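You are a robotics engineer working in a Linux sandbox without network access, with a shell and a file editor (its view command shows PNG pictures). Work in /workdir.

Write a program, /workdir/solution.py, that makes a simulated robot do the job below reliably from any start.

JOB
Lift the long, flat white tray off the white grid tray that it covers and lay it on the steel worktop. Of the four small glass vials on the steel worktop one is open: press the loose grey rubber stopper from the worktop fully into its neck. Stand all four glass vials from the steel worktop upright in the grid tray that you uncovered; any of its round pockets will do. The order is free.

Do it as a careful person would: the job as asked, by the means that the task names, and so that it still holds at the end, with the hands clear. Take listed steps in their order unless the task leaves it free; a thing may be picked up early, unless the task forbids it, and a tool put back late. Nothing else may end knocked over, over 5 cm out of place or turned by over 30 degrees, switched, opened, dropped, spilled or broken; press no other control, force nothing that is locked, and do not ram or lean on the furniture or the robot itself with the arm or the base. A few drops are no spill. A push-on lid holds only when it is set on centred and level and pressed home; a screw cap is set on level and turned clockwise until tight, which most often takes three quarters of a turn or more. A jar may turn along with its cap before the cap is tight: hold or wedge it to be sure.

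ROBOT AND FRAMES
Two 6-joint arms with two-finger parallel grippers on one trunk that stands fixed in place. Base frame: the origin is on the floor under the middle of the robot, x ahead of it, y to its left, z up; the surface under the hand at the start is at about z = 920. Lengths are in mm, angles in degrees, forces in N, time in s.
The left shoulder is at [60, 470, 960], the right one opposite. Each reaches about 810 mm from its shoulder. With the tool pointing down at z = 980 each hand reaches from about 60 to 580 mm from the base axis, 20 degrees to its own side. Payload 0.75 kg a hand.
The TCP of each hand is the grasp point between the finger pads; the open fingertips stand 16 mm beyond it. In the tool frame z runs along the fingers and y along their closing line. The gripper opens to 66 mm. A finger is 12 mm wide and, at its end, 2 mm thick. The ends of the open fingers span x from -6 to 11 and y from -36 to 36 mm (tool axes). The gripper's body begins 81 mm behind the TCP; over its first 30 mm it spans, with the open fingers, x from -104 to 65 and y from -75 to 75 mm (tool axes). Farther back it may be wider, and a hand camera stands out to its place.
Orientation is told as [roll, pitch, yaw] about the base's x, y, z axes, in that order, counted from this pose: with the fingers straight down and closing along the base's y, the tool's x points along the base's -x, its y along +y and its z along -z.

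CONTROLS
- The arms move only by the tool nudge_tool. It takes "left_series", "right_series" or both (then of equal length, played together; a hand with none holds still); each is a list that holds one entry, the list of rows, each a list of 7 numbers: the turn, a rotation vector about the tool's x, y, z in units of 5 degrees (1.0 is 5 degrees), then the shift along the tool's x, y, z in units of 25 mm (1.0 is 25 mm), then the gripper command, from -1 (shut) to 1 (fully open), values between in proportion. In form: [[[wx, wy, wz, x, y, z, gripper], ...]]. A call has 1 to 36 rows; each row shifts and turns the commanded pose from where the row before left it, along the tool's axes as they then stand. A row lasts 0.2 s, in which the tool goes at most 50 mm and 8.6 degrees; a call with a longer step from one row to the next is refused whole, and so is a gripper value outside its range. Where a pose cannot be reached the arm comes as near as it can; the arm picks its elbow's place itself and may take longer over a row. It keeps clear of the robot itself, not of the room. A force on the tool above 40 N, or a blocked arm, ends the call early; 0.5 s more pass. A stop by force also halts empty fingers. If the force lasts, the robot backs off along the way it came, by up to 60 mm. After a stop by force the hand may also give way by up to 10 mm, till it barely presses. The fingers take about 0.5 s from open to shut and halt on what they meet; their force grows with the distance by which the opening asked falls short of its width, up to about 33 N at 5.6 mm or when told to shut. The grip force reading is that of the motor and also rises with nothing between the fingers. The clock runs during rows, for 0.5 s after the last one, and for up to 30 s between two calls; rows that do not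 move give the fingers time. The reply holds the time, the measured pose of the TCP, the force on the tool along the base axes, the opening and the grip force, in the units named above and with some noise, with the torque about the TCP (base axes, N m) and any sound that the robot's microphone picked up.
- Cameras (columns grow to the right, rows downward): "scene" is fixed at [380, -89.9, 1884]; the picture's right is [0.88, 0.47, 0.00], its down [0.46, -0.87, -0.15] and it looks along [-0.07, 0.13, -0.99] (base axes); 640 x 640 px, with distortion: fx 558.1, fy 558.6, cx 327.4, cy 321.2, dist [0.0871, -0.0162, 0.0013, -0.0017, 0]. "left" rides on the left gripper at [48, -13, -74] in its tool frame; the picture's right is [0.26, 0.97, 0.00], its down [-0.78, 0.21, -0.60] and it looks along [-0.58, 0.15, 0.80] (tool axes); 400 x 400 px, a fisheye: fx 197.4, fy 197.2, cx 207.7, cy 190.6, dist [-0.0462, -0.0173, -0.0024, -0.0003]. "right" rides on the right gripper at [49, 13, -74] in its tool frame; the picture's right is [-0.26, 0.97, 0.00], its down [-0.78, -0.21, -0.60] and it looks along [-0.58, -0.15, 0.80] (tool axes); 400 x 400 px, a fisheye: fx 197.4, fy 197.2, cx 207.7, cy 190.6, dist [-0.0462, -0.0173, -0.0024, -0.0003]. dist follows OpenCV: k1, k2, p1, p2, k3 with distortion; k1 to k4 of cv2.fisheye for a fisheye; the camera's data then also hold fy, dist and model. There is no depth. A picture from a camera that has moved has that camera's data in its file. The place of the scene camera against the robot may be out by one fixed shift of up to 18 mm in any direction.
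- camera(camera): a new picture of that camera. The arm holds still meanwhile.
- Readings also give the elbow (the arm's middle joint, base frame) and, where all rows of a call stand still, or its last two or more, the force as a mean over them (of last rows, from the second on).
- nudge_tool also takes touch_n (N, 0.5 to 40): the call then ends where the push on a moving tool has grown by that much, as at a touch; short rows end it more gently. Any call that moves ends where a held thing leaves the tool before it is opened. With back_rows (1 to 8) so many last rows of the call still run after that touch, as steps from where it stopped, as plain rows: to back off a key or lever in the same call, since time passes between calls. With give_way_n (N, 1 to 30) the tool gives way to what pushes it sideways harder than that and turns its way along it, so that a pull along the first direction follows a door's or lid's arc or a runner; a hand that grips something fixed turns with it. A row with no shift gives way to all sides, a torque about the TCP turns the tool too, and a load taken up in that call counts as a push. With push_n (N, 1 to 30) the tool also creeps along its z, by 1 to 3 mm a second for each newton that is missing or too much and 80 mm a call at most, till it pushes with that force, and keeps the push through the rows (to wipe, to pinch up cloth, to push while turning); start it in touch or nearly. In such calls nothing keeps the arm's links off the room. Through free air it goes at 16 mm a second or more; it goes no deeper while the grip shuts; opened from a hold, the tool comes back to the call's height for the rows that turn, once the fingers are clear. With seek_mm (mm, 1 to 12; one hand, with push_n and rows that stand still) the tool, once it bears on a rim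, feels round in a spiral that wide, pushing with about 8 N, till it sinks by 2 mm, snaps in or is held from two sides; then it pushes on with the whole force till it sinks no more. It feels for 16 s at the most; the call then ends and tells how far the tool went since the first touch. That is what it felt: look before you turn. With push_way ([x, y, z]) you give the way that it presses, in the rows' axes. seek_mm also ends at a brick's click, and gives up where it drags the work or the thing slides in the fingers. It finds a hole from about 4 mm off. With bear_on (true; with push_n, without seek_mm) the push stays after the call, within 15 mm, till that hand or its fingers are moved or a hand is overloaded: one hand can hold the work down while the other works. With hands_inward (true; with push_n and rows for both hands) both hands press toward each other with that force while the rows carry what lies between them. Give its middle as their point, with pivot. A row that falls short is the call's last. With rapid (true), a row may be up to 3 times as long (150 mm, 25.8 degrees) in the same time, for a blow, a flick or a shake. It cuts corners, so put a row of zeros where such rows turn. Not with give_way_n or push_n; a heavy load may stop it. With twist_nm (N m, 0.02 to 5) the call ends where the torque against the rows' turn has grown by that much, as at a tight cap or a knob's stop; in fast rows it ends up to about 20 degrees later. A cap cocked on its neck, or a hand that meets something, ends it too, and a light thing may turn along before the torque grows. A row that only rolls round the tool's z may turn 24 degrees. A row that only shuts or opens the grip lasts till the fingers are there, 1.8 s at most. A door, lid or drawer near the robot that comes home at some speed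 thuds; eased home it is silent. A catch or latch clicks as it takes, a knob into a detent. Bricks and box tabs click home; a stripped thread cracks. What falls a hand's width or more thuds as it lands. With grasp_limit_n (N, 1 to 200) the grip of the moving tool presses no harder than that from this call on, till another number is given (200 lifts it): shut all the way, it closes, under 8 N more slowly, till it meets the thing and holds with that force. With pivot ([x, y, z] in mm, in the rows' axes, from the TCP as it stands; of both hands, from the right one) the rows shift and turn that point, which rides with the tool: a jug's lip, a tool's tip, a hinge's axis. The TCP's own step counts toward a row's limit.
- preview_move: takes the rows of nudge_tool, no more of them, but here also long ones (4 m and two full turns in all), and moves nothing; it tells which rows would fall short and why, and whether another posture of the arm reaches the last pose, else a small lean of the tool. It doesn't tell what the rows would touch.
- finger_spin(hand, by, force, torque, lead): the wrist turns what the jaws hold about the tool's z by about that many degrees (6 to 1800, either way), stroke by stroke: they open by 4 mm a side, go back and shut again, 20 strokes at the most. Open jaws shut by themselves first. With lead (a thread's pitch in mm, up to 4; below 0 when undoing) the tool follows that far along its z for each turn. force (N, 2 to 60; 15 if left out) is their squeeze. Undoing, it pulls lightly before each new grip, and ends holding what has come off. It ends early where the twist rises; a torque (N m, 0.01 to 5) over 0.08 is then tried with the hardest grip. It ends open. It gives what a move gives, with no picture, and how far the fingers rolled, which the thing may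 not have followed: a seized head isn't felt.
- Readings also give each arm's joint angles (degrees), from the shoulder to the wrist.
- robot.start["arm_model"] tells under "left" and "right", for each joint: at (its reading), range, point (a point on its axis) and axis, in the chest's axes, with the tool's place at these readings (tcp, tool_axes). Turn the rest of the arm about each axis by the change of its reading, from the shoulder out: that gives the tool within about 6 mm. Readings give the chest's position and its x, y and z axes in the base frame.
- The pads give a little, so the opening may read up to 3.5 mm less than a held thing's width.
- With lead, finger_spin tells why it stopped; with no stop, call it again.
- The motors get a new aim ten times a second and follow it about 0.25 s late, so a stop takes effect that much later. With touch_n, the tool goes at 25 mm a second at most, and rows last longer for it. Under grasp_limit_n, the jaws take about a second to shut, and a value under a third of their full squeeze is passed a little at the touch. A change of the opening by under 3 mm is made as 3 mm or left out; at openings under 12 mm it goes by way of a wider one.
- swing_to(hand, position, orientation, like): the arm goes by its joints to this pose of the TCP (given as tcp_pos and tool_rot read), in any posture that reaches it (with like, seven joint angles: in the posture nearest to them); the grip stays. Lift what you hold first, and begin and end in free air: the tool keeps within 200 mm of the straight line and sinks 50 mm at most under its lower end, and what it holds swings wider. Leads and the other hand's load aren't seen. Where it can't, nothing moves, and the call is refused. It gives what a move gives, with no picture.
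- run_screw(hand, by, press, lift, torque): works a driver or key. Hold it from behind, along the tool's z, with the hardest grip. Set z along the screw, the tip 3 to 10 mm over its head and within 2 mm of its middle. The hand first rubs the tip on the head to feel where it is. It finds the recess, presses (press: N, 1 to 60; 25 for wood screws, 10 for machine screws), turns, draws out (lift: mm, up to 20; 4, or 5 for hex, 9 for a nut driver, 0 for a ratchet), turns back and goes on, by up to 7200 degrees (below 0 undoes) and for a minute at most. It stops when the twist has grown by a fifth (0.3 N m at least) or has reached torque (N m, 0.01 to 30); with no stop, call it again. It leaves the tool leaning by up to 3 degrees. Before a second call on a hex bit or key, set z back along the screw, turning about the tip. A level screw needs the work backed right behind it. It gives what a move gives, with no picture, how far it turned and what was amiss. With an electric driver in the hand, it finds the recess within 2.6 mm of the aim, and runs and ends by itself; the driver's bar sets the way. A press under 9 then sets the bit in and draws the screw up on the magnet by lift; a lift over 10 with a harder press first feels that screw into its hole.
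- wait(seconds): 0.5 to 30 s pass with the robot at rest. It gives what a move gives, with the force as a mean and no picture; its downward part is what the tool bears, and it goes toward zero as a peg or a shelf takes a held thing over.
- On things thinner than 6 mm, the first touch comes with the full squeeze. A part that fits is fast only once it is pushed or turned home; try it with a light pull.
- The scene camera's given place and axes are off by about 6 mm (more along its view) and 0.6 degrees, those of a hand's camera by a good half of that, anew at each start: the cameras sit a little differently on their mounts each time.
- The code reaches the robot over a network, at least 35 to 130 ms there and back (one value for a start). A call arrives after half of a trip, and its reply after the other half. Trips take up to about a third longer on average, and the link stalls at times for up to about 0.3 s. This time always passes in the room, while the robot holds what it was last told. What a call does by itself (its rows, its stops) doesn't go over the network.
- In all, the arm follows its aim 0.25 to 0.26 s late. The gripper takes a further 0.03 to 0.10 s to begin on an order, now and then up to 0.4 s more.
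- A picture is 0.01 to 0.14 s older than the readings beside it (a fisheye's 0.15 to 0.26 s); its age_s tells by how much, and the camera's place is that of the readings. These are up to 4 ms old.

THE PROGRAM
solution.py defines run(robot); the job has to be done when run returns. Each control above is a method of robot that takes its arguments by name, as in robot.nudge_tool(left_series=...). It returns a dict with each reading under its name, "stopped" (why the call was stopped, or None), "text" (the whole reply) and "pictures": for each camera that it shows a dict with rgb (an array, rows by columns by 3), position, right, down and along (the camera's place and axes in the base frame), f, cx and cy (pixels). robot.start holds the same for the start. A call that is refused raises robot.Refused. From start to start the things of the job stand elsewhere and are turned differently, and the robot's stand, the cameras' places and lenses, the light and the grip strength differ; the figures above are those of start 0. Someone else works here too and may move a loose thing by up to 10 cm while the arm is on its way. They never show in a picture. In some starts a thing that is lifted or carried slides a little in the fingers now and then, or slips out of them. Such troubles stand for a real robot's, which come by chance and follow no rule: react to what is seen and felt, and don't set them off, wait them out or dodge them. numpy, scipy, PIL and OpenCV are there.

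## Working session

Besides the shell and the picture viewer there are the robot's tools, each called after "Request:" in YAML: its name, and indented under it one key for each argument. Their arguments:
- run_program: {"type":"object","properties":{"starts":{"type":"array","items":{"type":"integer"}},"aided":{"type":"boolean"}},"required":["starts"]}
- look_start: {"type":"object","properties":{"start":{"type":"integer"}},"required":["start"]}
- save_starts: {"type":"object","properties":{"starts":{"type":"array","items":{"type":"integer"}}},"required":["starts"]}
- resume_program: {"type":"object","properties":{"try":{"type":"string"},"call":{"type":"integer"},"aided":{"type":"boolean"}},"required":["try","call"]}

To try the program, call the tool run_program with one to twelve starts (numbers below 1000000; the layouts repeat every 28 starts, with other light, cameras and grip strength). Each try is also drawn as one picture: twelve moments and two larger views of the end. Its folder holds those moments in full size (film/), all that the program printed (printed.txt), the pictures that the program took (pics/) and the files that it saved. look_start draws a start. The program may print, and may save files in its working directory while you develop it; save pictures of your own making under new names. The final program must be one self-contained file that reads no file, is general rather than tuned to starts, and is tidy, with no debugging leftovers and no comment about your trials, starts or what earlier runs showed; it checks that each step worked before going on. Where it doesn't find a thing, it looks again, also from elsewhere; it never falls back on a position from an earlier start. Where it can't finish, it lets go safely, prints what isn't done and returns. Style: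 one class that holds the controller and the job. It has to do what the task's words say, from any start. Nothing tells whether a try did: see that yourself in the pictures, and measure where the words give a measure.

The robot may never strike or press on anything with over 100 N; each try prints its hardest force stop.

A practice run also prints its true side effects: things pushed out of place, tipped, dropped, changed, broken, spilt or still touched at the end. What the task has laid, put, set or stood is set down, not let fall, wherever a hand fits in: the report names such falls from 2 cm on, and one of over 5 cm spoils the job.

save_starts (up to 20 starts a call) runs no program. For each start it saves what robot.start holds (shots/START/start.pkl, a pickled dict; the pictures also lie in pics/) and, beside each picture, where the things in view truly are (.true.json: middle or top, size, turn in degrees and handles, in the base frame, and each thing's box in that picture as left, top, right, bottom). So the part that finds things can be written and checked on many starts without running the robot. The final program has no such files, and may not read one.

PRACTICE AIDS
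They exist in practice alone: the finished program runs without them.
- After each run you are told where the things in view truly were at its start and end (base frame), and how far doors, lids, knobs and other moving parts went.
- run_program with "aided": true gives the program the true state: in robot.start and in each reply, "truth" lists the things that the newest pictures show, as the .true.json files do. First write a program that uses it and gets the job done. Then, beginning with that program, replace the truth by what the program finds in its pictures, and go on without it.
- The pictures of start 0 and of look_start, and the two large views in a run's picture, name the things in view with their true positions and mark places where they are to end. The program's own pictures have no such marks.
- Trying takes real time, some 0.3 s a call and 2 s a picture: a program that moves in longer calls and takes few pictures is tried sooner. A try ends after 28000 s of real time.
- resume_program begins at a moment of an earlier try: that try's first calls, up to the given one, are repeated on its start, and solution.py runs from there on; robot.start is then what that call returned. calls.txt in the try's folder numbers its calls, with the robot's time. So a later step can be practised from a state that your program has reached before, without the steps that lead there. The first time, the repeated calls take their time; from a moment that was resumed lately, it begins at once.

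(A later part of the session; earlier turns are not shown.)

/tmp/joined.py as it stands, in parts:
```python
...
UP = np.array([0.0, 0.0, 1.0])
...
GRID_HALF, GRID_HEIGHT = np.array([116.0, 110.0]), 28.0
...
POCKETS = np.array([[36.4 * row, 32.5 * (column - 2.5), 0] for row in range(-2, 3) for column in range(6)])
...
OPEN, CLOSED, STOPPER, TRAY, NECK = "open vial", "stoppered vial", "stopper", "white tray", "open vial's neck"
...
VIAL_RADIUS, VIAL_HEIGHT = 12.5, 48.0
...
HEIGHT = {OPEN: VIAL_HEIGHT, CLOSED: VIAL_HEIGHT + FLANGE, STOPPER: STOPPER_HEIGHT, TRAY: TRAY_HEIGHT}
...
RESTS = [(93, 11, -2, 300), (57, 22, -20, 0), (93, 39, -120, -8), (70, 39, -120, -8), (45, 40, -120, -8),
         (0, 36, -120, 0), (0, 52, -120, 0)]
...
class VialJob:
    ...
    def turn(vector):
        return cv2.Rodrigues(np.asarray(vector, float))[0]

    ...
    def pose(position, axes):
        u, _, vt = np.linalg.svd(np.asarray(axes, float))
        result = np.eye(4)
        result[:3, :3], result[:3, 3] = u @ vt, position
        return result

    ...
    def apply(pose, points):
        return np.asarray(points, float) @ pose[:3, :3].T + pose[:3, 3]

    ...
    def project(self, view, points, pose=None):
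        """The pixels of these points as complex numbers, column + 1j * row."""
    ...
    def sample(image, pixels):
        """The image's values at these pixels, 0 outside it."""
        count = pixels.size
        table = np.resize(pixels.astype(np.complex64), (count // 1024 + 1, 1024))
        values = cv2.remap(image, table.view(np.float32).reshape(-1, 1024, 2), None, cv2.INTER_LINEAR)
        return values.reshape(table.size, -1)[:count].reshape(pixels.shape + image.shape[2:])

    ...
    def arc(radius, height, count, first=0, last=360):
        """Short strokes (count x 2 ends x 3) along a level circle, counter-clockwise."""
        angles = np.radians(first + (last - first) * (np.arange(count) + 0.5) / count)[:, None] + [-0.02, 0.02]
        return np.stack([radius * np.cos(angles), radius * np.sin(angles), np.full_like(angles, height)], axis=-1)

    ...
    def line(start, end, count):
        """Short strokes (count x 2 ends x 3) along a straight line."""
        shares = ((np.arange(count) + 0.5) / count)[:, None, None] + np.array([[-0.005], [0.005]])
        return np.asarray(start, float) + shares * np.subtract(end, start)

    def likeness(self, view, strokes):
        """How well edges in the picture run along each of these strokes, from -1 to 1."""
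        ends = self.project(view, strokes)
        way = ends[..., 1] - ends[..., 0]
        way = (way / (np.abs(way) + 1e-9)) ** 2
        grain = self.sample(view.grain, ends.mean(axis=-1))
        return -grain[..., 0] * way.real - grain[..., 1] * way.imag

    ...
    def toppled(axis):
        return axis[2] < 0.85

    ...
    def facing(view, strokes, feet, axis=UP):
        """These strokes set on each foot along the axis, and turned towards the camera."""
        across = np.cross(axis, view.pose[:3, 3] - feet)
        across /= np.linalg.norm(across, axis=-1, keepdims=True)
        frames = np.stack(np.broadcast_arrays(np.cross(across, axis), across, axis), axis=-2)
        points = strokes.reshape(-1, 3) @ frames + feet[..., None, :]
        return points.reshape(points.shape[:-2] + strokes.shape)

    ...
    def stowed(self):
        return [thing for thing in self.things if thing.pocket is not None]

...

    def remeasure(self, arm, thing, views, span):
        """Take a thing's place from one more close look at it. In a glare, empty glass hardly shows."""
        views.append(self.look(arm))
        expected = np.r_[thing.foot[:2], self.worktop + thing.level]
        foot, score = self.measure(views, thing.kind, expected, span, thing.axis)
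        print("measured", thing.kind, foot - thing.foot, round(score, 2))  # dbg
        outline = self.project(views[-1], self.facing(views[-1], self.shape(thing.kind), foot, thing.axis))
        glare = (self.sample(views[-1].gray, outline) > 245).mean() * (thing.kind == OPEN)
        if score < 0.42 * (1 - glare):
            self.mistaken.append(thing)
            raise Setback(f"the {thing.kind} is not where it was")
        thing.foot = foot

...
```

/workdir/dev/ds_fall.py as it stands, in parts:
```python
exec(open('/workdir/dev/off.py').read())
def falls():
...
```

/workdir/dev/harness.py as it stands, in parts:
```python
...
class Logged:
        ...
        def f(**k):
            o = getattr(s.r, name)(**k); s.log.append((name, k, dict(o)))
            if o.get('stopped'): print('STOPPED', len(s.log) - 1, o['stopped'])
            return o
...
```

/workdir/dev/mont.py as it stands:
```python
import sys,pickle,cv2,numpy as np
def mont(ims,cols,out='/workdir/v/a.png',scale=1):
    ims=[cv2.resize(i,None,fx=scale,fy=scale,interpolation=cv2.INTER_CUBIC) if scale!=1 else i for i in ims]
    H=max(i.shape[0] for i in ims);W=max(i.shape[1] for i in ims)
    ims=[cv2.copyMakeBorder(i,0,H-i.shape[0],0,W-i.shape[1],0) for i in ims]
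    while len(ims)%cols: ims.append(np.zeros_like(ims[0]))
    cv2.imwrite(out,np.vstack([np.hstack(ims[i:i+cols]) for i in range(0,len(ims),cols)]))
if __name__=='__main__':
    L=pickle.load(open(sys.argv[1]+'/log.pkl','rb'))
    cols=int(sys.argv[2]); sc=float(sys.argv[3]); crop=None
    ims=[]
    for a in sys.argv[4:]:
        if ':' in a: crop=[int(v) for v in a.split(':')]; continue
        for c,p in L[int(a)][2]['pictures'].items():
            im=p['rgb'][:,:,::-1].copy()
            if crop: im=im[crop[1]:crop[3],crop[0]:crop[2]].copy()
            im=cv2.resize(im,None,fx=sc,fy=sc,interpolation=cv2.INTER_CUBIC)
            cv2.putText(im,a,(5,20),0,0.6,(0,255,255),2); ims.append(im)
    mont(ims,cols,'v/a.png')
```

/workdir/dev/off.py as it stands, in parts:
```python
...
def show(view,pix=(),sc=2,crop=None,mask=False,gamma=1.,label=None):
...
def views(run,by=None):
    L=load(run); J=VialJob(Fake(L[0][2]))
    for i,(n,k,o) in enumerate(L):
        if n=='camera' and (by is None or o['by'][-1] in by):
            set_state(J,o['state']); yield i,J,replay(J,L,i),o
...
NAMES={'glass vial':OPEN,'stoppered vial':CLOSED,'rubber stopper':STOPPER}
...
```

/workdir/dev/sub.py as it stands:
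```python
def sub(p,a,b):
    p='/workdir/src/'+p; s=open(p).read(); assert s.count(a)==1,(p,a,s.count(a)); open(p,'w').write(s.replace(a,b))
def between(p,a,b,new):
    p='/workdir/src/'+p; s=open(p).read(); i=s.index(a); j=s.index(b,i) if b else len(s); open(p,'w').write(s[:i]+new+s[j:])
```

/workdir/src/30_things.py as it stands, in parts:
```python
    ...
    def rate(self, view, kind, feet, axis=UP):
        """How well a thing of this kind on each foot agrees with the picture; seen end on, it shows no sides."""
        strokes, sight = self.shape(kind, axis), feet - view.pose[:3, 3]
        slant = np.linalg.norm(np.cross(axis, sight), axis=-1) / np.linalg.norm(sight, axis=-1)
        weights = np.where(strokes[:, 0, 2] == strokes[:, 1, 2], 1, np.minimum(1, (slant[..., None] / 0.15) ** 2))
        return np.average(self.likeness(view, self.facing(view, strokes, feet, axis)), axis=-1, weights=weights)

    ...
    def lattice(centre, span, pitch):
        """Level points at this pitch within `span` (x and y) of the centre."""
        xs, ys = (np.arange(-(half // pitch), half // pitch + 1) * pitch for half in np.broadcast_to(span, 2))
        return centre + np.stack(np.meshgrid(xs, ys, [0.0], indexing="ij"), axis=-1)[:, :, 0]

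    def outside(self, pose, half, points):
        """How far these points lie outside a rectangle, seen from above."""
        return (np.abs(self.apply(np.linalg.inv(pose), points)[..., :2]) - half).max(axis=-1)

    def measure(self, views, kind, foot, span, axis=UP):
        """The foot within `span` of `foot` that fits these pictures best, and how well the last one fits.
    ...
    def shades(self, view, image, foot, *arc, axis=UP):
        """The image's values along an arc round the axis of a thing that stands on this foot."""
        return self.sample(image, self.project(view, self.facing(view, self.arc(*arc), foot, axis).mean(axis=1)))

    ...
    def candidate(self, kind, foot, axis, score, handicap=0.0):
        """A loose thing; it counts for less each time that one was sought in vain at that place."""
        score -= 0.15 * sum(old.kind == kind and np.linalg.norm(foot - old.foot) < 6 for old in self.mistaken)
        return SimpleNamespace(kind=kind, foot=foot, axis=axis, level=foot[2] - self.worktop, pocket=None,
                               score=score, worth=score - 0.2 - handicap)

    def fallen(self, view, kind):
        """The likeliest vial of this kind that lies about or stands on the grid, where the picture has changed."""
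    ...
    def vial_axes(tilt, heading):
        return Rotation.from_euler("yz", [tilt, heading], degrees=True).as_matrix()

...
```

View /workdir/v/a.png

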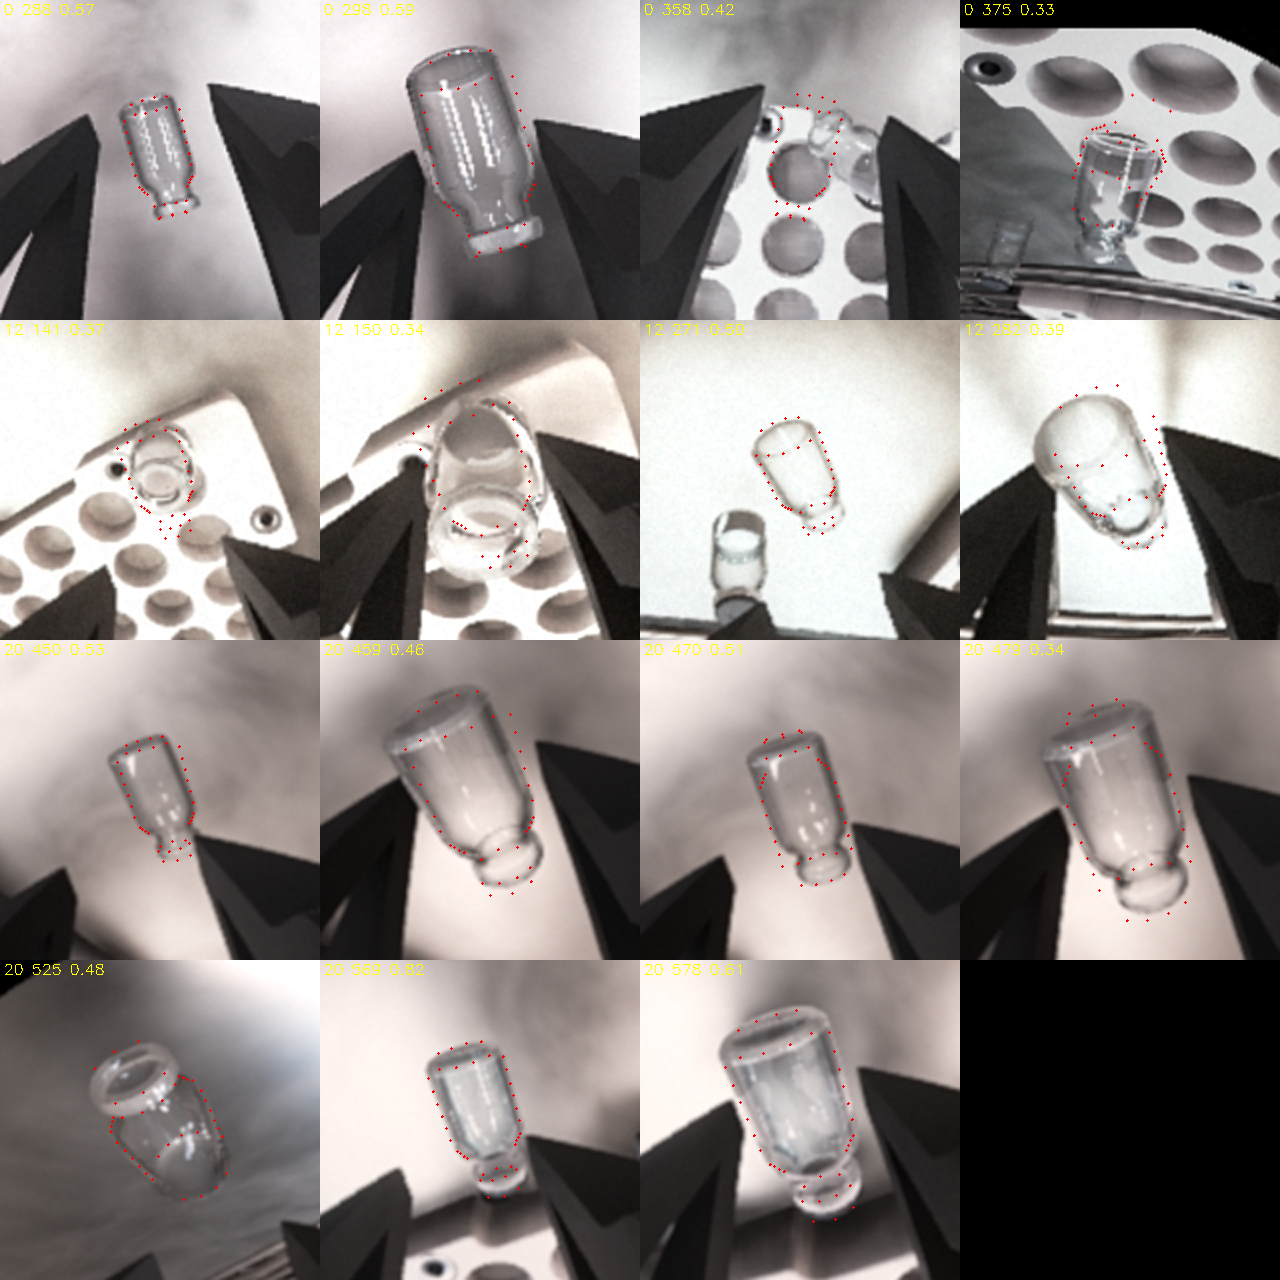

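```bash
cd /workdir; cat > /tmp/a.py <<'E'
exec(open('/workdir/dev/off.py').read())
def shape(J,kind,var):
    def sides(bottom, top, count): return [J.line([0, y * bottom[0], bottom[1]], [0, y * top[0], top[1]], count) for y in (-1, 1)]
    def near(radius, height, count, span=90): return [J.arc(radius, height, count, -span, span)]
    def far(radius, height, count, span=90): return [J.arc(radius, height, count, 180 - span, 180 + span)]
    top=HEIGHT[kind]
    if var==0: return J.shape(kind,np.array([1.,0,0]))
    return np.vstack(sides((12.3, 2), (12.3, 31), 7) + sides((11.8, 33), (8.3, 38), 3) + near(12.1, 0.5, 6, 70) + far(12.1, 0.5, 4, 60)
                             + near(9.8, 43.3, 5, 70) + near(9.6, top-.3, 4, 70) + far(9.6, top-.3, 6, 70))
def fit(J,v,b,var,rng):
    strokes=shape(J,b.kind,var); m0=b.foot+24*b.axis
    poses=np.tile(np.r_[m0,24*b.axis],(2,1)); poses[1,3:]*=[-1,-1,1]
    for spread in (7,3,1.5,.8,.4):
        poses=np.repeat(poses,(40000 if spread==7 else 8000)//len(poses),axis=0)
        poses+=rng.normal(size=poses.shape)*spread*np.array([1,1,.4,1.5,1.5,1.5])
        poses[:,3:]*=24/np.linalg.norm(poses[:,3:],axis=1,keepdims=True)
        sc=J.likeness(v,J.facing(v,strokes,poses[:,:3]-poses[:,3:],poses[:,3:]/24)).mean(-1)
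        o=np.argsort(-(sc-0.002*(poses[:,2]-m0[2])**2))[:100]; poses=poses[o]; sc=sc[o]
    return poses[0,:3]-poses[0,3:],poses[0,3:]/24,sc[0],strokes
ims=[]
for run in ('050_start0','050_start3','050_start12','050_start20'):
    last=-9;prev=None
    for i,J,v,o in views(run):
        if not v.arm: prev=None; continue
        if o['by'][-1]!='remeasure' or prev: continue
        prev=1
        b=[t for t in J.things if J.toppled(t.axis)]
        if not b: continue
        b=min(b,key=lambda t:np.linalg.norm(t.foot-v.tool[:3,3]))
        if np.linalg.norm((b.foot-v.tool[:3,3])[:2])>45: continue
        t=min([t for t in o['truth'] if 'vial' in t['name']],key=lambda t:np.linalg.norm(t['centre']-b.foot))
        out=[]
        for var in (0,1):
          for seed in (0,1):
            t0=time.time(); foot,axis,sc,S=fit(J,v,b,var,np.random.default_rng(seed))
            out.append('%3.0f %4.0f z%3.0f %.2f'%(np.degrees(np.arccos(axis[2])),np.degrees(np.angle(complex(*axis[:2])/complex(*b.axis[:2]))),(foot+24*axis)[2]-t['centre'][2],sc))
        print(run[9:],i,t['name'][:3],t['tilt'],' | '.join(out),'%.1fs'%(time.time()-t0))
        P=J.project(v,J.facing(v,S,foot,axis).mean(1)); c=P.mean()
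        ims.append(show(v,[P],sc=2,crop=[c.real-45,c.imag-45,c.real+45,c.imag+45],label='%s %d %.2f'%(run[9:],i,sc)))
ims=[cv2.resize(i,(180,180)) for i in ims]
while len(ims)%8: ims.append(ims[0]*0)
cv2.imwrite('v/a.png',np.vstack([np.hstack(ims[i:i+8]) for i in range(0,len(ims),8)]))
E
python3 /tmp/a.py
```

```text
0 133 gla 94  54    8 z -1 0.64 |  55    8 z -1 0.64 |  52    9 z -0 0.58 |  58    8 z -0 0.58 0.5s
0 169 gla 95  98    0 z -0 0.72 |  98   -1 z -1 0.72 |  96    1 z  2 0.73 |  96    1 z  2 0.73 0.5s
0 205 gla 95  97   -0 z  0 0.70 |  92   -2 z  1 0.70 |  96    0 z  2 0.69 |  97    0 z  2 0.68 0.5s
0 245 gla 95  84   -4 z  3 0.76 |  84   -3 z  3 0.75 |  75    1 z  1 0.68 |  76    1 z  1 0.68 0.5s
0 288 gla 95 108    3 z  1 0.68 | 107    4 z  2 0.69 | 107    3 z  1 0.62 | 107    3 z -0 0.62 0.5s
0 358 gla 56 159 -105 z -1 0.67 | 159 -105 z -3 0.67 | 105    9 z -1 0.54 | 177   92 z -4 0.64 0.5s
0 367 gla 56 161 -111 z -1 0.58 | 109  -12 z -4 0.56 | 167  -69 z -0 0.57 | 161 -109 z -4 0.57 0.5s
0 375 gla 56  73    8 z -0 0.48 | 148   76 z -3 0.46 | 137   59 z -3 0.49 | 140   64 z -3 0.48 0.5s
0 382 gla 56 148 -127 z -2 0.59 | 167  -57 z -1 0.62 | 160 -111 z -2 0.56 | 166  -56 z -2 0.60 0.5s
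3 145 gla 69  67   -6 z -1 0.71 |  66   -5 z -1 0.71 |  65   -9 z  1 0.65 |  66   -9 z  0 0.64 0.5s
3 179 gla 95  91    2 z  0 0.72 |  91    2 z  1 0.73 |  90    2 z  1 0.66 |  89    2 z  1 0.66 0.5s
3 216 gla 95 115   -9 z -0 0.76 | 115   -9 z  0 0.76 |  97   -8 z -1 0.74 |  97   -8 z -0 0.74 0.5s
3 227 gla 95  92    6 z  0 0.76 |  92    6 z  1 0.76 |  76    7 z -1 0.69 |  76    7 z -2 0.69 0.5s
3 261 gla 95 107   -2 z  0 0.55 | 103   -2 z -1 0.55 |  91   -0 z  2 0.54 |  91   -0 z  2 0.54 0.5s
3 327 gla 95  56    1 z -1 0.71 |  56    1 z -1 0.71 |  93   -2 z  0 0.64 |  93   -1 z  0 0.64 0.5s
3 364 gla 95 105   -6 z  1 0.75 | 105   -6 z  1 0.75 | 106   -7 z  1 0.66 | 106   -7 z  1 0.66 0.5s
3 425 gla 95  93    5 z  0 0.59 |  56    8 z -1 0.59 |  94    4 z  0 0.54 | 171    4 z -1 0.56 0.5s
3 461 gla 95 116    4 z -3 0.73 | 115    4 z -2 0.72 |  95   -2 z  1 0.74 |  97   -2 z -3 0.74 0.6s
3 497 gla 95 107    3 z  2 0.83 | 107    3 z  2 0.82 | 105    3 z  3 0.73 | 105    3 z  3 0.73 0.6s
12 141 gla 0 145    5 z-14 0.66 | 145    5 z-12 0.65 | 144    6 z-12 0.59 | 144    6 z-14 0.59 0.5s
12 158 gla 0 145    5 z-14 0.67 | 145    6 z-12 0.67 | 152   13 z-15 0.62 | 152   14 z-14 0.61 0.5s
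12 177 gla 0 146   11 z-13 0.65 | 147   12 z-13 0.64 | 110 -154 z-15 0.52 | 110 -154 z-17 0.54 0.5s
12 195 gla 0 144    6 z-12 0.63 | 144    6 z-11 0.63 | 143    8 z-15 0.57 | 110 -151 z-14 0.54 0.7s
12 214 gla 0 145    6 z-14 0.63 | 146    8 z-13 0.63 | 152   15 z-13 0.60 | 146    6 z-12 0.57 0.5s
12 271 gla 95  86    7 z -1 0.66 |  87    8 z -1 0.66 |  86    7 z  0 0.59 |  87    7 z  0 0.58 0.6s
20 131 gla 94 110   -2 z -2 0.81 | 109   -3 z -2 0.81 | 108   -3 z -2 0.74 | 109   -3 z -1 0.74 0.6s
20 169 gla 94  85    3 z -2 0.71 |  85    3 z -2 0.71 |  83    3 z -1 0.66 |  84    3 z -1 0.65 0.6s
20 206 gla 94  85   -1 z -2 0.75 |  86   -1 z -2 0.75 |  83   -2 z -1 0.72 |  82   -2 z -2 0.72 0.5s
20 240 gla 95  92    1 z  1 0.71 |  92    1 z  0 0.70 |  91    0 z -1 0.63 |  91    0 z  0 0.63 0.5s
20 279 gla 95  85   -1 z -3 0.75 |  85   -0 z -3 0.75 |  83   -3 z -2 0.70 |  82   -2 z -1 0.70 0.5s
20 314 gla 95  92    1 z  0 0.69 |  92    1 z  1 0.69 |  77    4 z  1 0.62 |  78    3 z  0 0.62 0.7s
20 350 gla 95  85   -6 z -3 0.73 |  85   -5 z -3 0.74 |  83   -2 z -1 0.72 |  83   -2 z -1 0.71 0.5s
20 385 gla 95  78   10 z  1 0.71 |  78   10 z  1 0.71 |  79   10 z  1 0.67 |  79    9 z  1 0.67 0.5s
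20 418 gla 95  85    1 z -2 0.72 |  85   -0 z -3 0.72 |  84   -1 z -1 0.69 |  83   -0 z -2 0.69 0.6s
20 450 gla 95  79   12 z  0 0.72 |  79   12 z  1 0.72 |  80   12 z  2 0.66 |  80   12 z  2 0.66 0.5s
20 467 gla 95  85 -180 z  3 0.74 |  85 -180 z  3 0.74 |  80 -174 z  2 0.68 |  80 -174 z  2 0.68 0.5s
20 487 gla 95  78   11 z  0 0.69 |  77   12 z  1 0.69 |  90    9 z  1 0.63 |  91    9 z -0 0.62 0.5s
20 522 gla 95  99    2 z -0 0.68 |  99    2 z -1 0.68 |  96    1 z -3 0.57 |  95    0 z -3 0.57 0.5s
20 566 sto 93  96   -0 z -0 0.79 |  96    0 z  0 0.80 |  61    7 z -3 0.77 |  62    7 z -3 0.77 0.5s
20 602 sto 93 105   -8 z -2 0.53 | 106   -8 z -3 0.54 |  89    0 z -3 0.52 |  88   -0 z -3 0.52 0.6s
```

View /workdir/v/a.png

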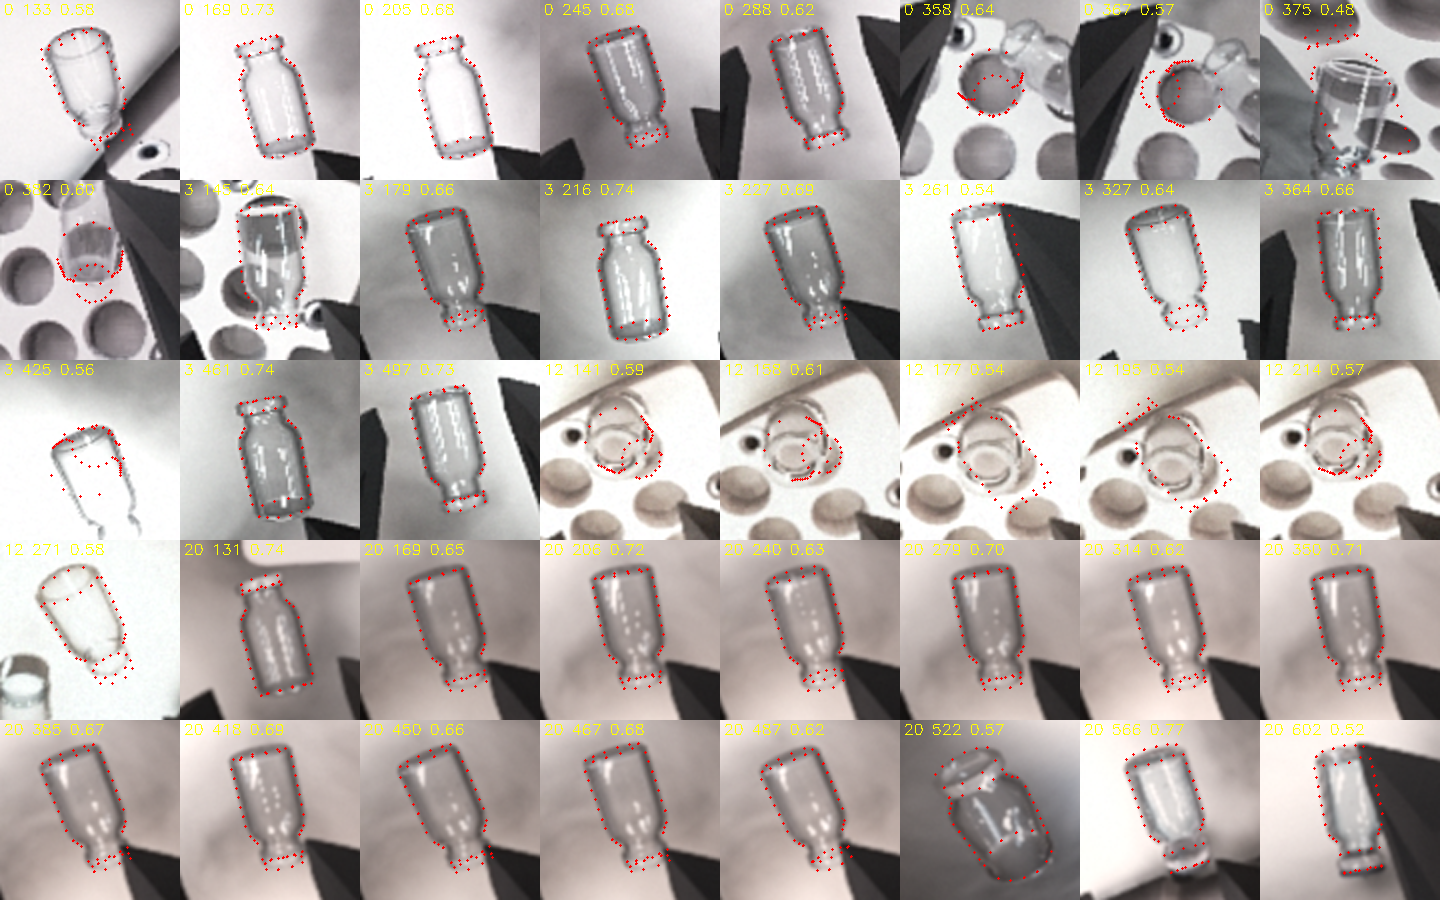

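```bash
cd /workdir; cat > /tmp/e.py <<'E'
exec(open('dev/sub.py').read())
between('30_things.py','    def fallen(self','    @staticmethod\n    def vial_axes','''    def fallen(self, view, kind, possible):
        """The ways a vial may lie about or stand on the grid with its middle at a `possible` point, best first."""
        found = []
        for tilt, height, nearest, farthest in RESTS:
            in_pocket = height < GRID_HEIGHT + VIAL_HEIGHT / 2 and not tilt
            places = POCKETS if in_pocket else self.lattice(np.zeros(3), (240, 410), 2 - 0.6 * bool(view.arm)).reshape(-1, 3)
            middles = self.apply(self.grid, places + (height - GRID_HEIGHT) * UP)
            middles = middles[possible(middles)]
            for vial in self.stowed():
                middles = middles[np.linalg.norm((middles - vial.foot)[:, :2], axis=1) > 22]
            for heading in range(0, 360, 4 if tilt else 360):
                axis = self.vial_axes(tilt, heading)[:, 2]
                ends = middles + np.multiply.outer([-0.5, 0.5], VIAL_HEIGHT * axis)[:, None]
                beyond = self.outside(self.grid, GRID_HALF, ends).min(axis=0)
                feet = ends[0, (nearest < beyond) & (beyond < farthest)]
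                if len(feet):
                    foot, score = self.measure([view], kind, feet[self.rate(view, kind, feet, axis).argmax()], 1.8 + 2*(in_pocket and bool(view.arm)), axis)
                    cap = np.median(self.shades(view, view.gray, foot, 5, HEIGHT[kind] - 1.5, 12, axis=axis))
                    score -= 2 * max(0, cap / view.white - 0.48 + 0.1 * axis[2]) * (kind == CLOSED and not view.arm)
                    found.append(self.candidate(kind, foot, axis, score, 0.04 if in_pocket else 0.1))
        return sorted(found, key=lambda vial: -vial.worth)

''')
E
python3 /tmp/e.py; cat > /tmp/a.py <<'E'
exec(open('/workdir/dev/off.py').read())
ims=[]
for run in ('050_start0','050_start3','050_start12','050_start20'):
    last=-9;prev=None
    for i,J,v,o in views(run):
        if not v.arm: prev=None; continue
        if o['by'][-1]!='remeasure' or prev: continue
        prev=1
        b=[t for t in J.things if t.level>1]
        if not b: continue
        b=min(b,key=lambda t:np.linalg.norm(t.foot-v.tool[:3,3]))
        if np.linalg.norm((b.foot-v.tool[:3,3])[:2])>45: continue
        t=min([t for t in o['truth'] if 'vial' in t['name']],key=lambda t:np.linalg.norm(t['centre']-b.foot))
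        t0=time.time(); m=b.foot+24*b.axis
        F=J.fallen(v,b.kind,lambda p:np.linalg.norm((p-m)[:,:2],axis=1)<24); f=F[0]
        w=[x for x in F if x.axis@f.axis<0.9 or np.linalg.norm(x.foot-f.foot)>12]
        print(run[9:],i,t['name'][:3],t['centre'][2],t['tilt'],'%3.0f %4.0f'%(np.degrees(np.arccos(f.axis[2])),np.degrees(np.angle(complex(*f.axis[:2])/(1e-9+complex(*b.axis[:2]))))),(f.foot+24*f.axis-t['centre']).round(),'%.2f next %.2f'%(f.score,w[0].score),'%.1fs'%(time.time()-t0))
        P=J.project(v,J.facing(v,J.shape(f.kind,f.axis),f.foot,f.axis).mean(1)); c=P.mean()
        ims.append(show(v,[P],sc=2,crop=[c.real-45,c.imag-45,c.real+45,c.imag+45],label='%s %d %.2f'%(run[9:],i,f.score)))
ims=[cv2.resize(i,(180,180)) for i in ims]
while len(ims)%8: ims.append(ims[0]*0)
cv2.imwrite('v/a.png',np.vstack([np.hstack(ims[i:i+8]) for i in range(0,len(ims),8)]))
E
python3 /tmp/a.py
```

```text
0 133 gla 931.0 94  93   -4 [-0.  7.  0.] 0.55 next 0.46 1.2s
0 169 gla 931.0 95  93   -0 [-2.  3.  0.] 0.69 next 0.50 0.7s
0 205 gla 931.0 95  93   -2 [-1.  4.  0.] 0.70 next 0.47 0.7s
0 245 gla 931.0 95  93    4 [-0.  5.  0.] 0.72 next 0.50 0.7s
0 288 gla 931.0 95  93    4 [-2.  4.  0.] 0.60 next 0.42 0.7s
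0 358 gla 960.0 56   0    0 [23. 11. -4.] 0.58 next 0.61 2.0s
0 367 gla 960.0 56   0   -0 [ 23.  15.  12.] 0.61 next 0.52 1.9s
0 375 gla 960.0 56  45 -156 [ 0.  6.  0.] 0.46 next 0.43 1.8s
0 382 gla 960.0 56  93 -130 [-40.  14.  -1.] 0.45 next 0.45 1.8s
3 131 gla 959.0 69  45   12 [ 31.  28.   0.] 0.50 next 0.50 1.8s
3 138 gla 959.0 69  45  152 [ 34.  30.   0.] 0.57 next 0.56 1.7s
3 145 gla 959.0 69  70   -8 [ 2.  5. -1.] 0.67 next 0.54 2.0s
3 179 gla 931.0 95  93    2 [ 0.  4. -1.] 0.67 next 0.50 0.6s
3 216 gla 931.0 95  93  -10 [ 1.  4. -1.] 0.65 next 0.50 0.7s
3 227 gla 931.0 95  93    6 [ 1.  4. -1.] 0.74 next 0.52 0.6s
3 261 gla 931.0 95  93   -4 [ 2.  4. -1.] 0.53 next 0.34 0.6s
3 327 gla 931.0 95  93   -2 [ 2.  3. -1.] 0.68 next 0.53 0.7s
3 364 gla 931.0 95  93   -8 [ 1.  3. -1.] 0.61 next 0.41 0.7s
3 425 gla 931.0 95  93    6 [ 2.  4. -1.] 0.58 next 0.44 0.6s
3 461 gla 931.0 95  93   -2 [ 2.  2. -1.] 0.61 next 0.47 0.6s
3 497 gla 931.0 95  93    2 [ 2.  3. -1.] 0.72 next 0.47 0.7s
12 141 gla 972.0 0   0    0 [ 1.  2. -0.] 0.56 next 0.51 1.8s
12 158 gla 972.0 0  93   10 [  3.   7. -13.] 0.52 next 0.50 1.9s
12 177 gla 972.0 0   0    0 [ 1.  2. -0.] 0.56 next 0.50 1.9s
12 195 gla 972.0 0   0    0 [ 1.  2. -0.] 0.54 next 0.53 1.9s
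12 214 gla 972.0 0   0    0 [ 1.  2. -0.] 0.52 next 0.49 1.9s
12 271 gla 931.0 95  93    8 [ 4.  5. -0.] 0.62 next 0.53 0.7s
20 131 gla 931.0 94  93   -2 [ 1.  1. -0.] 0.76 next 0.42 1.0s
20 169 gla 931.0 94  93    2 [ 1.  1. -0.] 0.67 next 0.45 0.6s
20 206 gla 931.0 94  93   -8 [ 2.  3. -0.] 0.66 next 0.48 0.7s
20 240 gla 931.0 95  93    2 [ 1.  1. -0.] 0.67 next 0.49 0.6s
20 279 gla 931.0 95  93   -4 [ 2.  1. -0.] 0.67 next 0.50 0.6s
20 314 gla 931.0 95  93    2 [ 2.  1. -0.] 0.66 next 0.48 0.6s
20 350 gla 931.0 95  93   -4 [ 2.  1. -0.] 0.65 next 0.49 0.6s
20 385 gla 931.0 95  93    8 [ 1.  1. -0.] 0.67 next 0.45 0.6s
20 418 gla 931.0 95  93   -4 [ 2.  2. -0.] 0.64 next 0.49 0.6s
20 450 gla 931.0 95  93    8 [ 1.  1. -0.] 0.68 next 0.46 0.6s
20 467 gla 931.0 95  93 -178 [ 1.  1. -0.] 0.69 next 0.47 0.6s
20 487 gla 931.0 95  93    8 [ 2.  1. -0.] 0.66 next 0.45 0.6s
20 522 gla 931.0 95  93    0 [ 2.  3. -0.] 0.63 next 0.42 0.6s
20 566 sto 931.0 93  93    2 [ 2.  0. -0.] 0.74 next 0.47 0.8s
20 602 sto 931.0 93  93   -4 [ 1.  1. -0.] 0.48 next 0.41 0.6s
```

```bash
cd /workdir; cat > dev/ds_fall.py <<'E'
exec(open('/workdir/dev/off.py').read())
import copy
def falls(pref=('048','049','050')):
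    for run in sorted(os.listdir('/workdir/runs')):
        if run[:3] not in pref or run=='048_start15': continue
        seen=[]; ref=None; prev=None; old=run[:3] in('048','049')
        for i,J,v,o in views(run):
            if v.arm: continue
            T=o['truth']; v.grid=J.grid
            if ref is None and [t for t in T if 'white' in t['name']][0]['centre'][2]<932: ref=v
            if o['by'][-1]!=('experiment' if old else 'locate_grid'): continue
            for t in T:
                if 'vial' in t['name'] and t['centre'][2]!=944 and t['centre'] not in seen:
                    seen.append(t['centre']); c=np.array(t['centre']); axis=None
                    if not old and any(np.linalg.norm((c-x.foot)[:2])<9 for x in J.stowed()): continue
                    for s in T:
                        d=np.array(s.get('centre',[0,0,0]))-c
                        if s['name']=='rubber stopper' and t['name'][0]=='s' and 20<np.linalg.norm(d)<24 and s['tilt']==t['tilt']: axis=d/np.linalg.norm(d)
                    g=[s for s in T if 'grid' in s['name']][0]; M=J.grid@np.linalg.inv(J.pose(np.array(g['centre'])+[0,0,14],J.turn(np.radians(g['yaw']+90)*UP)))
                    c=J.apply(M,c); axis=None if axis is None else M[:3,:3]@axis
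                    for x in J.things: x.axis=getattr(x,'axis',UP)
                    yield SimpleNamespace(run=run,i=i,J=J,v=v,ref=ref,prev=(prev if old else None) or ref,t=t,c=c,axis=axis,kind=NAMES[t['name']],T=T)
            prev=v
E
cat > /tmp/a.py <<'E'
exec(open('/workdir/dev/ds_fall.py').read())
tl=lambda b:round(np.degrees(np.arccos(b.axis[2])))
for f in falls():
    if f.t['centre'][2]==931 and (f.kind==CLOSED or f.i%3): continue
    J,v=f.J,f.v; out=[]
    d=np.abs(np.log((v.gray + 10) / (f.prev.gray + 10))); 
    for var in (0,1,2):
        w=copy.copy(v)
        if var==0: ch=cv2.blur(d,(11,11)); poss=lambda p:J.sample(ch,J.project(v,p))>0.06
        else:
            m=np.clip(cv2.dilate(d,np.ones((3,3)))/(0.12 if var==1 else 0.2),0,1); w.grain=v.grain*m[...,None]; ch=cv2.blur(m,(11,11)); poss=lambda p:J.sample(ch,J.project(v,p))>0.5
        F=J.fallen(w,f.kind,poss)
        ok=lambda x:np.linalg.norm(x.foot+24*x.axis-f.c)<7 and abs(tl(x)-f.t['tilt'])<22 and (f.axis is None or x.axis@f.axis>0.85)
        r=[x for x in F if ok(x)]; n=[x for x in F if not ok(x)]
        out.append('%s %.2f/%.2f d%2.0f'%('ok ' if F and ok(F[0]) else 'BAD',r[0].score if r else 0,n[0].score if n else 0,np.linalg.norm((F[0].foot+24*F[0].axis-f.c)[:2]) if F else 99))
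    print(f.run,f.i,f.t['name'][:3],f.t['centre'][2],f.t['tilt'],' | '.join(out))
E
python3 /tmp/a.py
```

```text
048_start0 131 sto 942.0 57 BAD 0.63/0.67 d 2 | BAD 0.63/0.67 d 2 | BAD 0.63/0.67 d 2
048_start3 152 gla 953.0 50 BAD 0.53/0.68 d46 | BAD 0.49/0.67 d46 | BAD 0.49/0.65 d46
048_start7 213 gla 931.0 95 ok  0.56/0.38 d 2 | ok  0.56/0.37 d 2 | ok  0.56/0.37 d 2
049_start1 123 sto 956.0 0 ok  0.77/0.78 d 2 | ok  0.76/0.77 d 1 | ok  0.73/0.73 d 1
049_start1 155 sto 956.0 0 ok  0.73/0.74 d 2 | ok  0.71/0.71 d 2 | ok  0.67/0.67 d 2
049_start1 181 sto 956.0 0 ok  0.73/0.76 d 1 | ok  0.72/0.73 d 1 | ok  0.70/0.72 d 1
049_start1 214 gla 972.0 0 BAD 0.00/0.52 d 8 | BAD 0.00/0.48 d 8 | BAD 0.00/0.46 d 8
049_start10 122 sto 956.0 0 ok  0.70/0.68 d 1 | ok  0.65/0.64 d 1 | ok  0.60/0.59 d 1
049_start10 151 sto 960.0 45 ok  0.51/0.45 d 1 | ok  0.49/0.42 d 3 | ok  0.46/0.39 d 3
049_start10 178 gla 956.0 0 ok  0.65/0.65 d 3 | ok  0.63/0.65 d 1 | ok  0.61/0.63 d 1
049_start10 205 sto 972.0 9 BAD 0.00/0.53 d 5 | BAD 0.00/0.46 d 5 | BAD 0.46/0.42 d 9
049_start16 152 sto 958.0 94 ok  0.65/0.48 d 1 | ok  0.65/0.48 d 1 | ok  0.64/0.47 d 1
049_start16 183 sto 956.0 0 ok  0.81/0.82 d 1 | ok  0.81/0.82 d 1 | ok  0.80/0.81 d 1
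049_start23 125 gla 959.0 73 ok  0.63/0.50 d 2 | ok  0.62/0.48 d 2 | ok  0.59/0.44 d 2
049_start23 151 sto 956.0 0 ok  0.72/0.72 d 2 | ok  0.72/0.71 d 2 | ok  0.68/0.67 d 2
049_start23 177 sto 956.0 0 ok  0.67/0.70 d 2 | ok  0.67/0.70 d 2 | ok  0.67/0.69 d 2
049_start5 135 sto 956.0 0 ok  0.71/0.70 d 2 | ok  0.67/0.65 d 2 | ok  0.64/0.62 d 2
050_start0 354 gla 960.0 56 BAD 0.43/0.58 d23 | BAD 0.40/0.47 d12 | BAD 0.36/0.44 d11
050_start12 138 gla 972.0 0 BAD 0.41/0.59 d17 | BAD 0.38/0.42 d 8 | BAD 0.35/0.36 d12
050_start20 237 gla 931.0 95 ok  0.62/0.36 d 1 | ok  0.62/0.34 d 1 | ok  0.61/0.35 d 1
050_start20 276 gla 931.0 95 ok  0.50/0.40 d 1 | ok  0.50/0.37 d 1 | ok  0.50/0.35 d 1
050_start20 447 gla 931.0 95 ok  0.61/0.40 d 1 | ok  0.61/0.37 d 1 | ok  0.60/0.36 d 1
050_start3 128 gla 959.0 69 BAD 0.51/0.63 d21 | BAD 0.51/0.58 d 1 | BAD 0.51/0.57 d 1
050_start3 213 gla 931.0 95 ok  0.47/0.40 d 2 | ok  0.47/0.34 d 2 | ok  0.47/0.33 d 2
050_start3 258 gla 931.0 95 ok  0.63/0.39 d 2 | ok  0.63/0.38 d 2 | ok  0.62/0.37 d 2
050_start3 324 gla 931.0 95 ok  0.66/0.40 d 0 | ok  0.66/0.41 d 0 | ok  0.65/0.41 d 0
050_start3 360 gla 931.0 95 ok  0.60/0.48 d 2 | ok  0.60/0.44 d 2 | ok  0.59/0.42 d 2
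```

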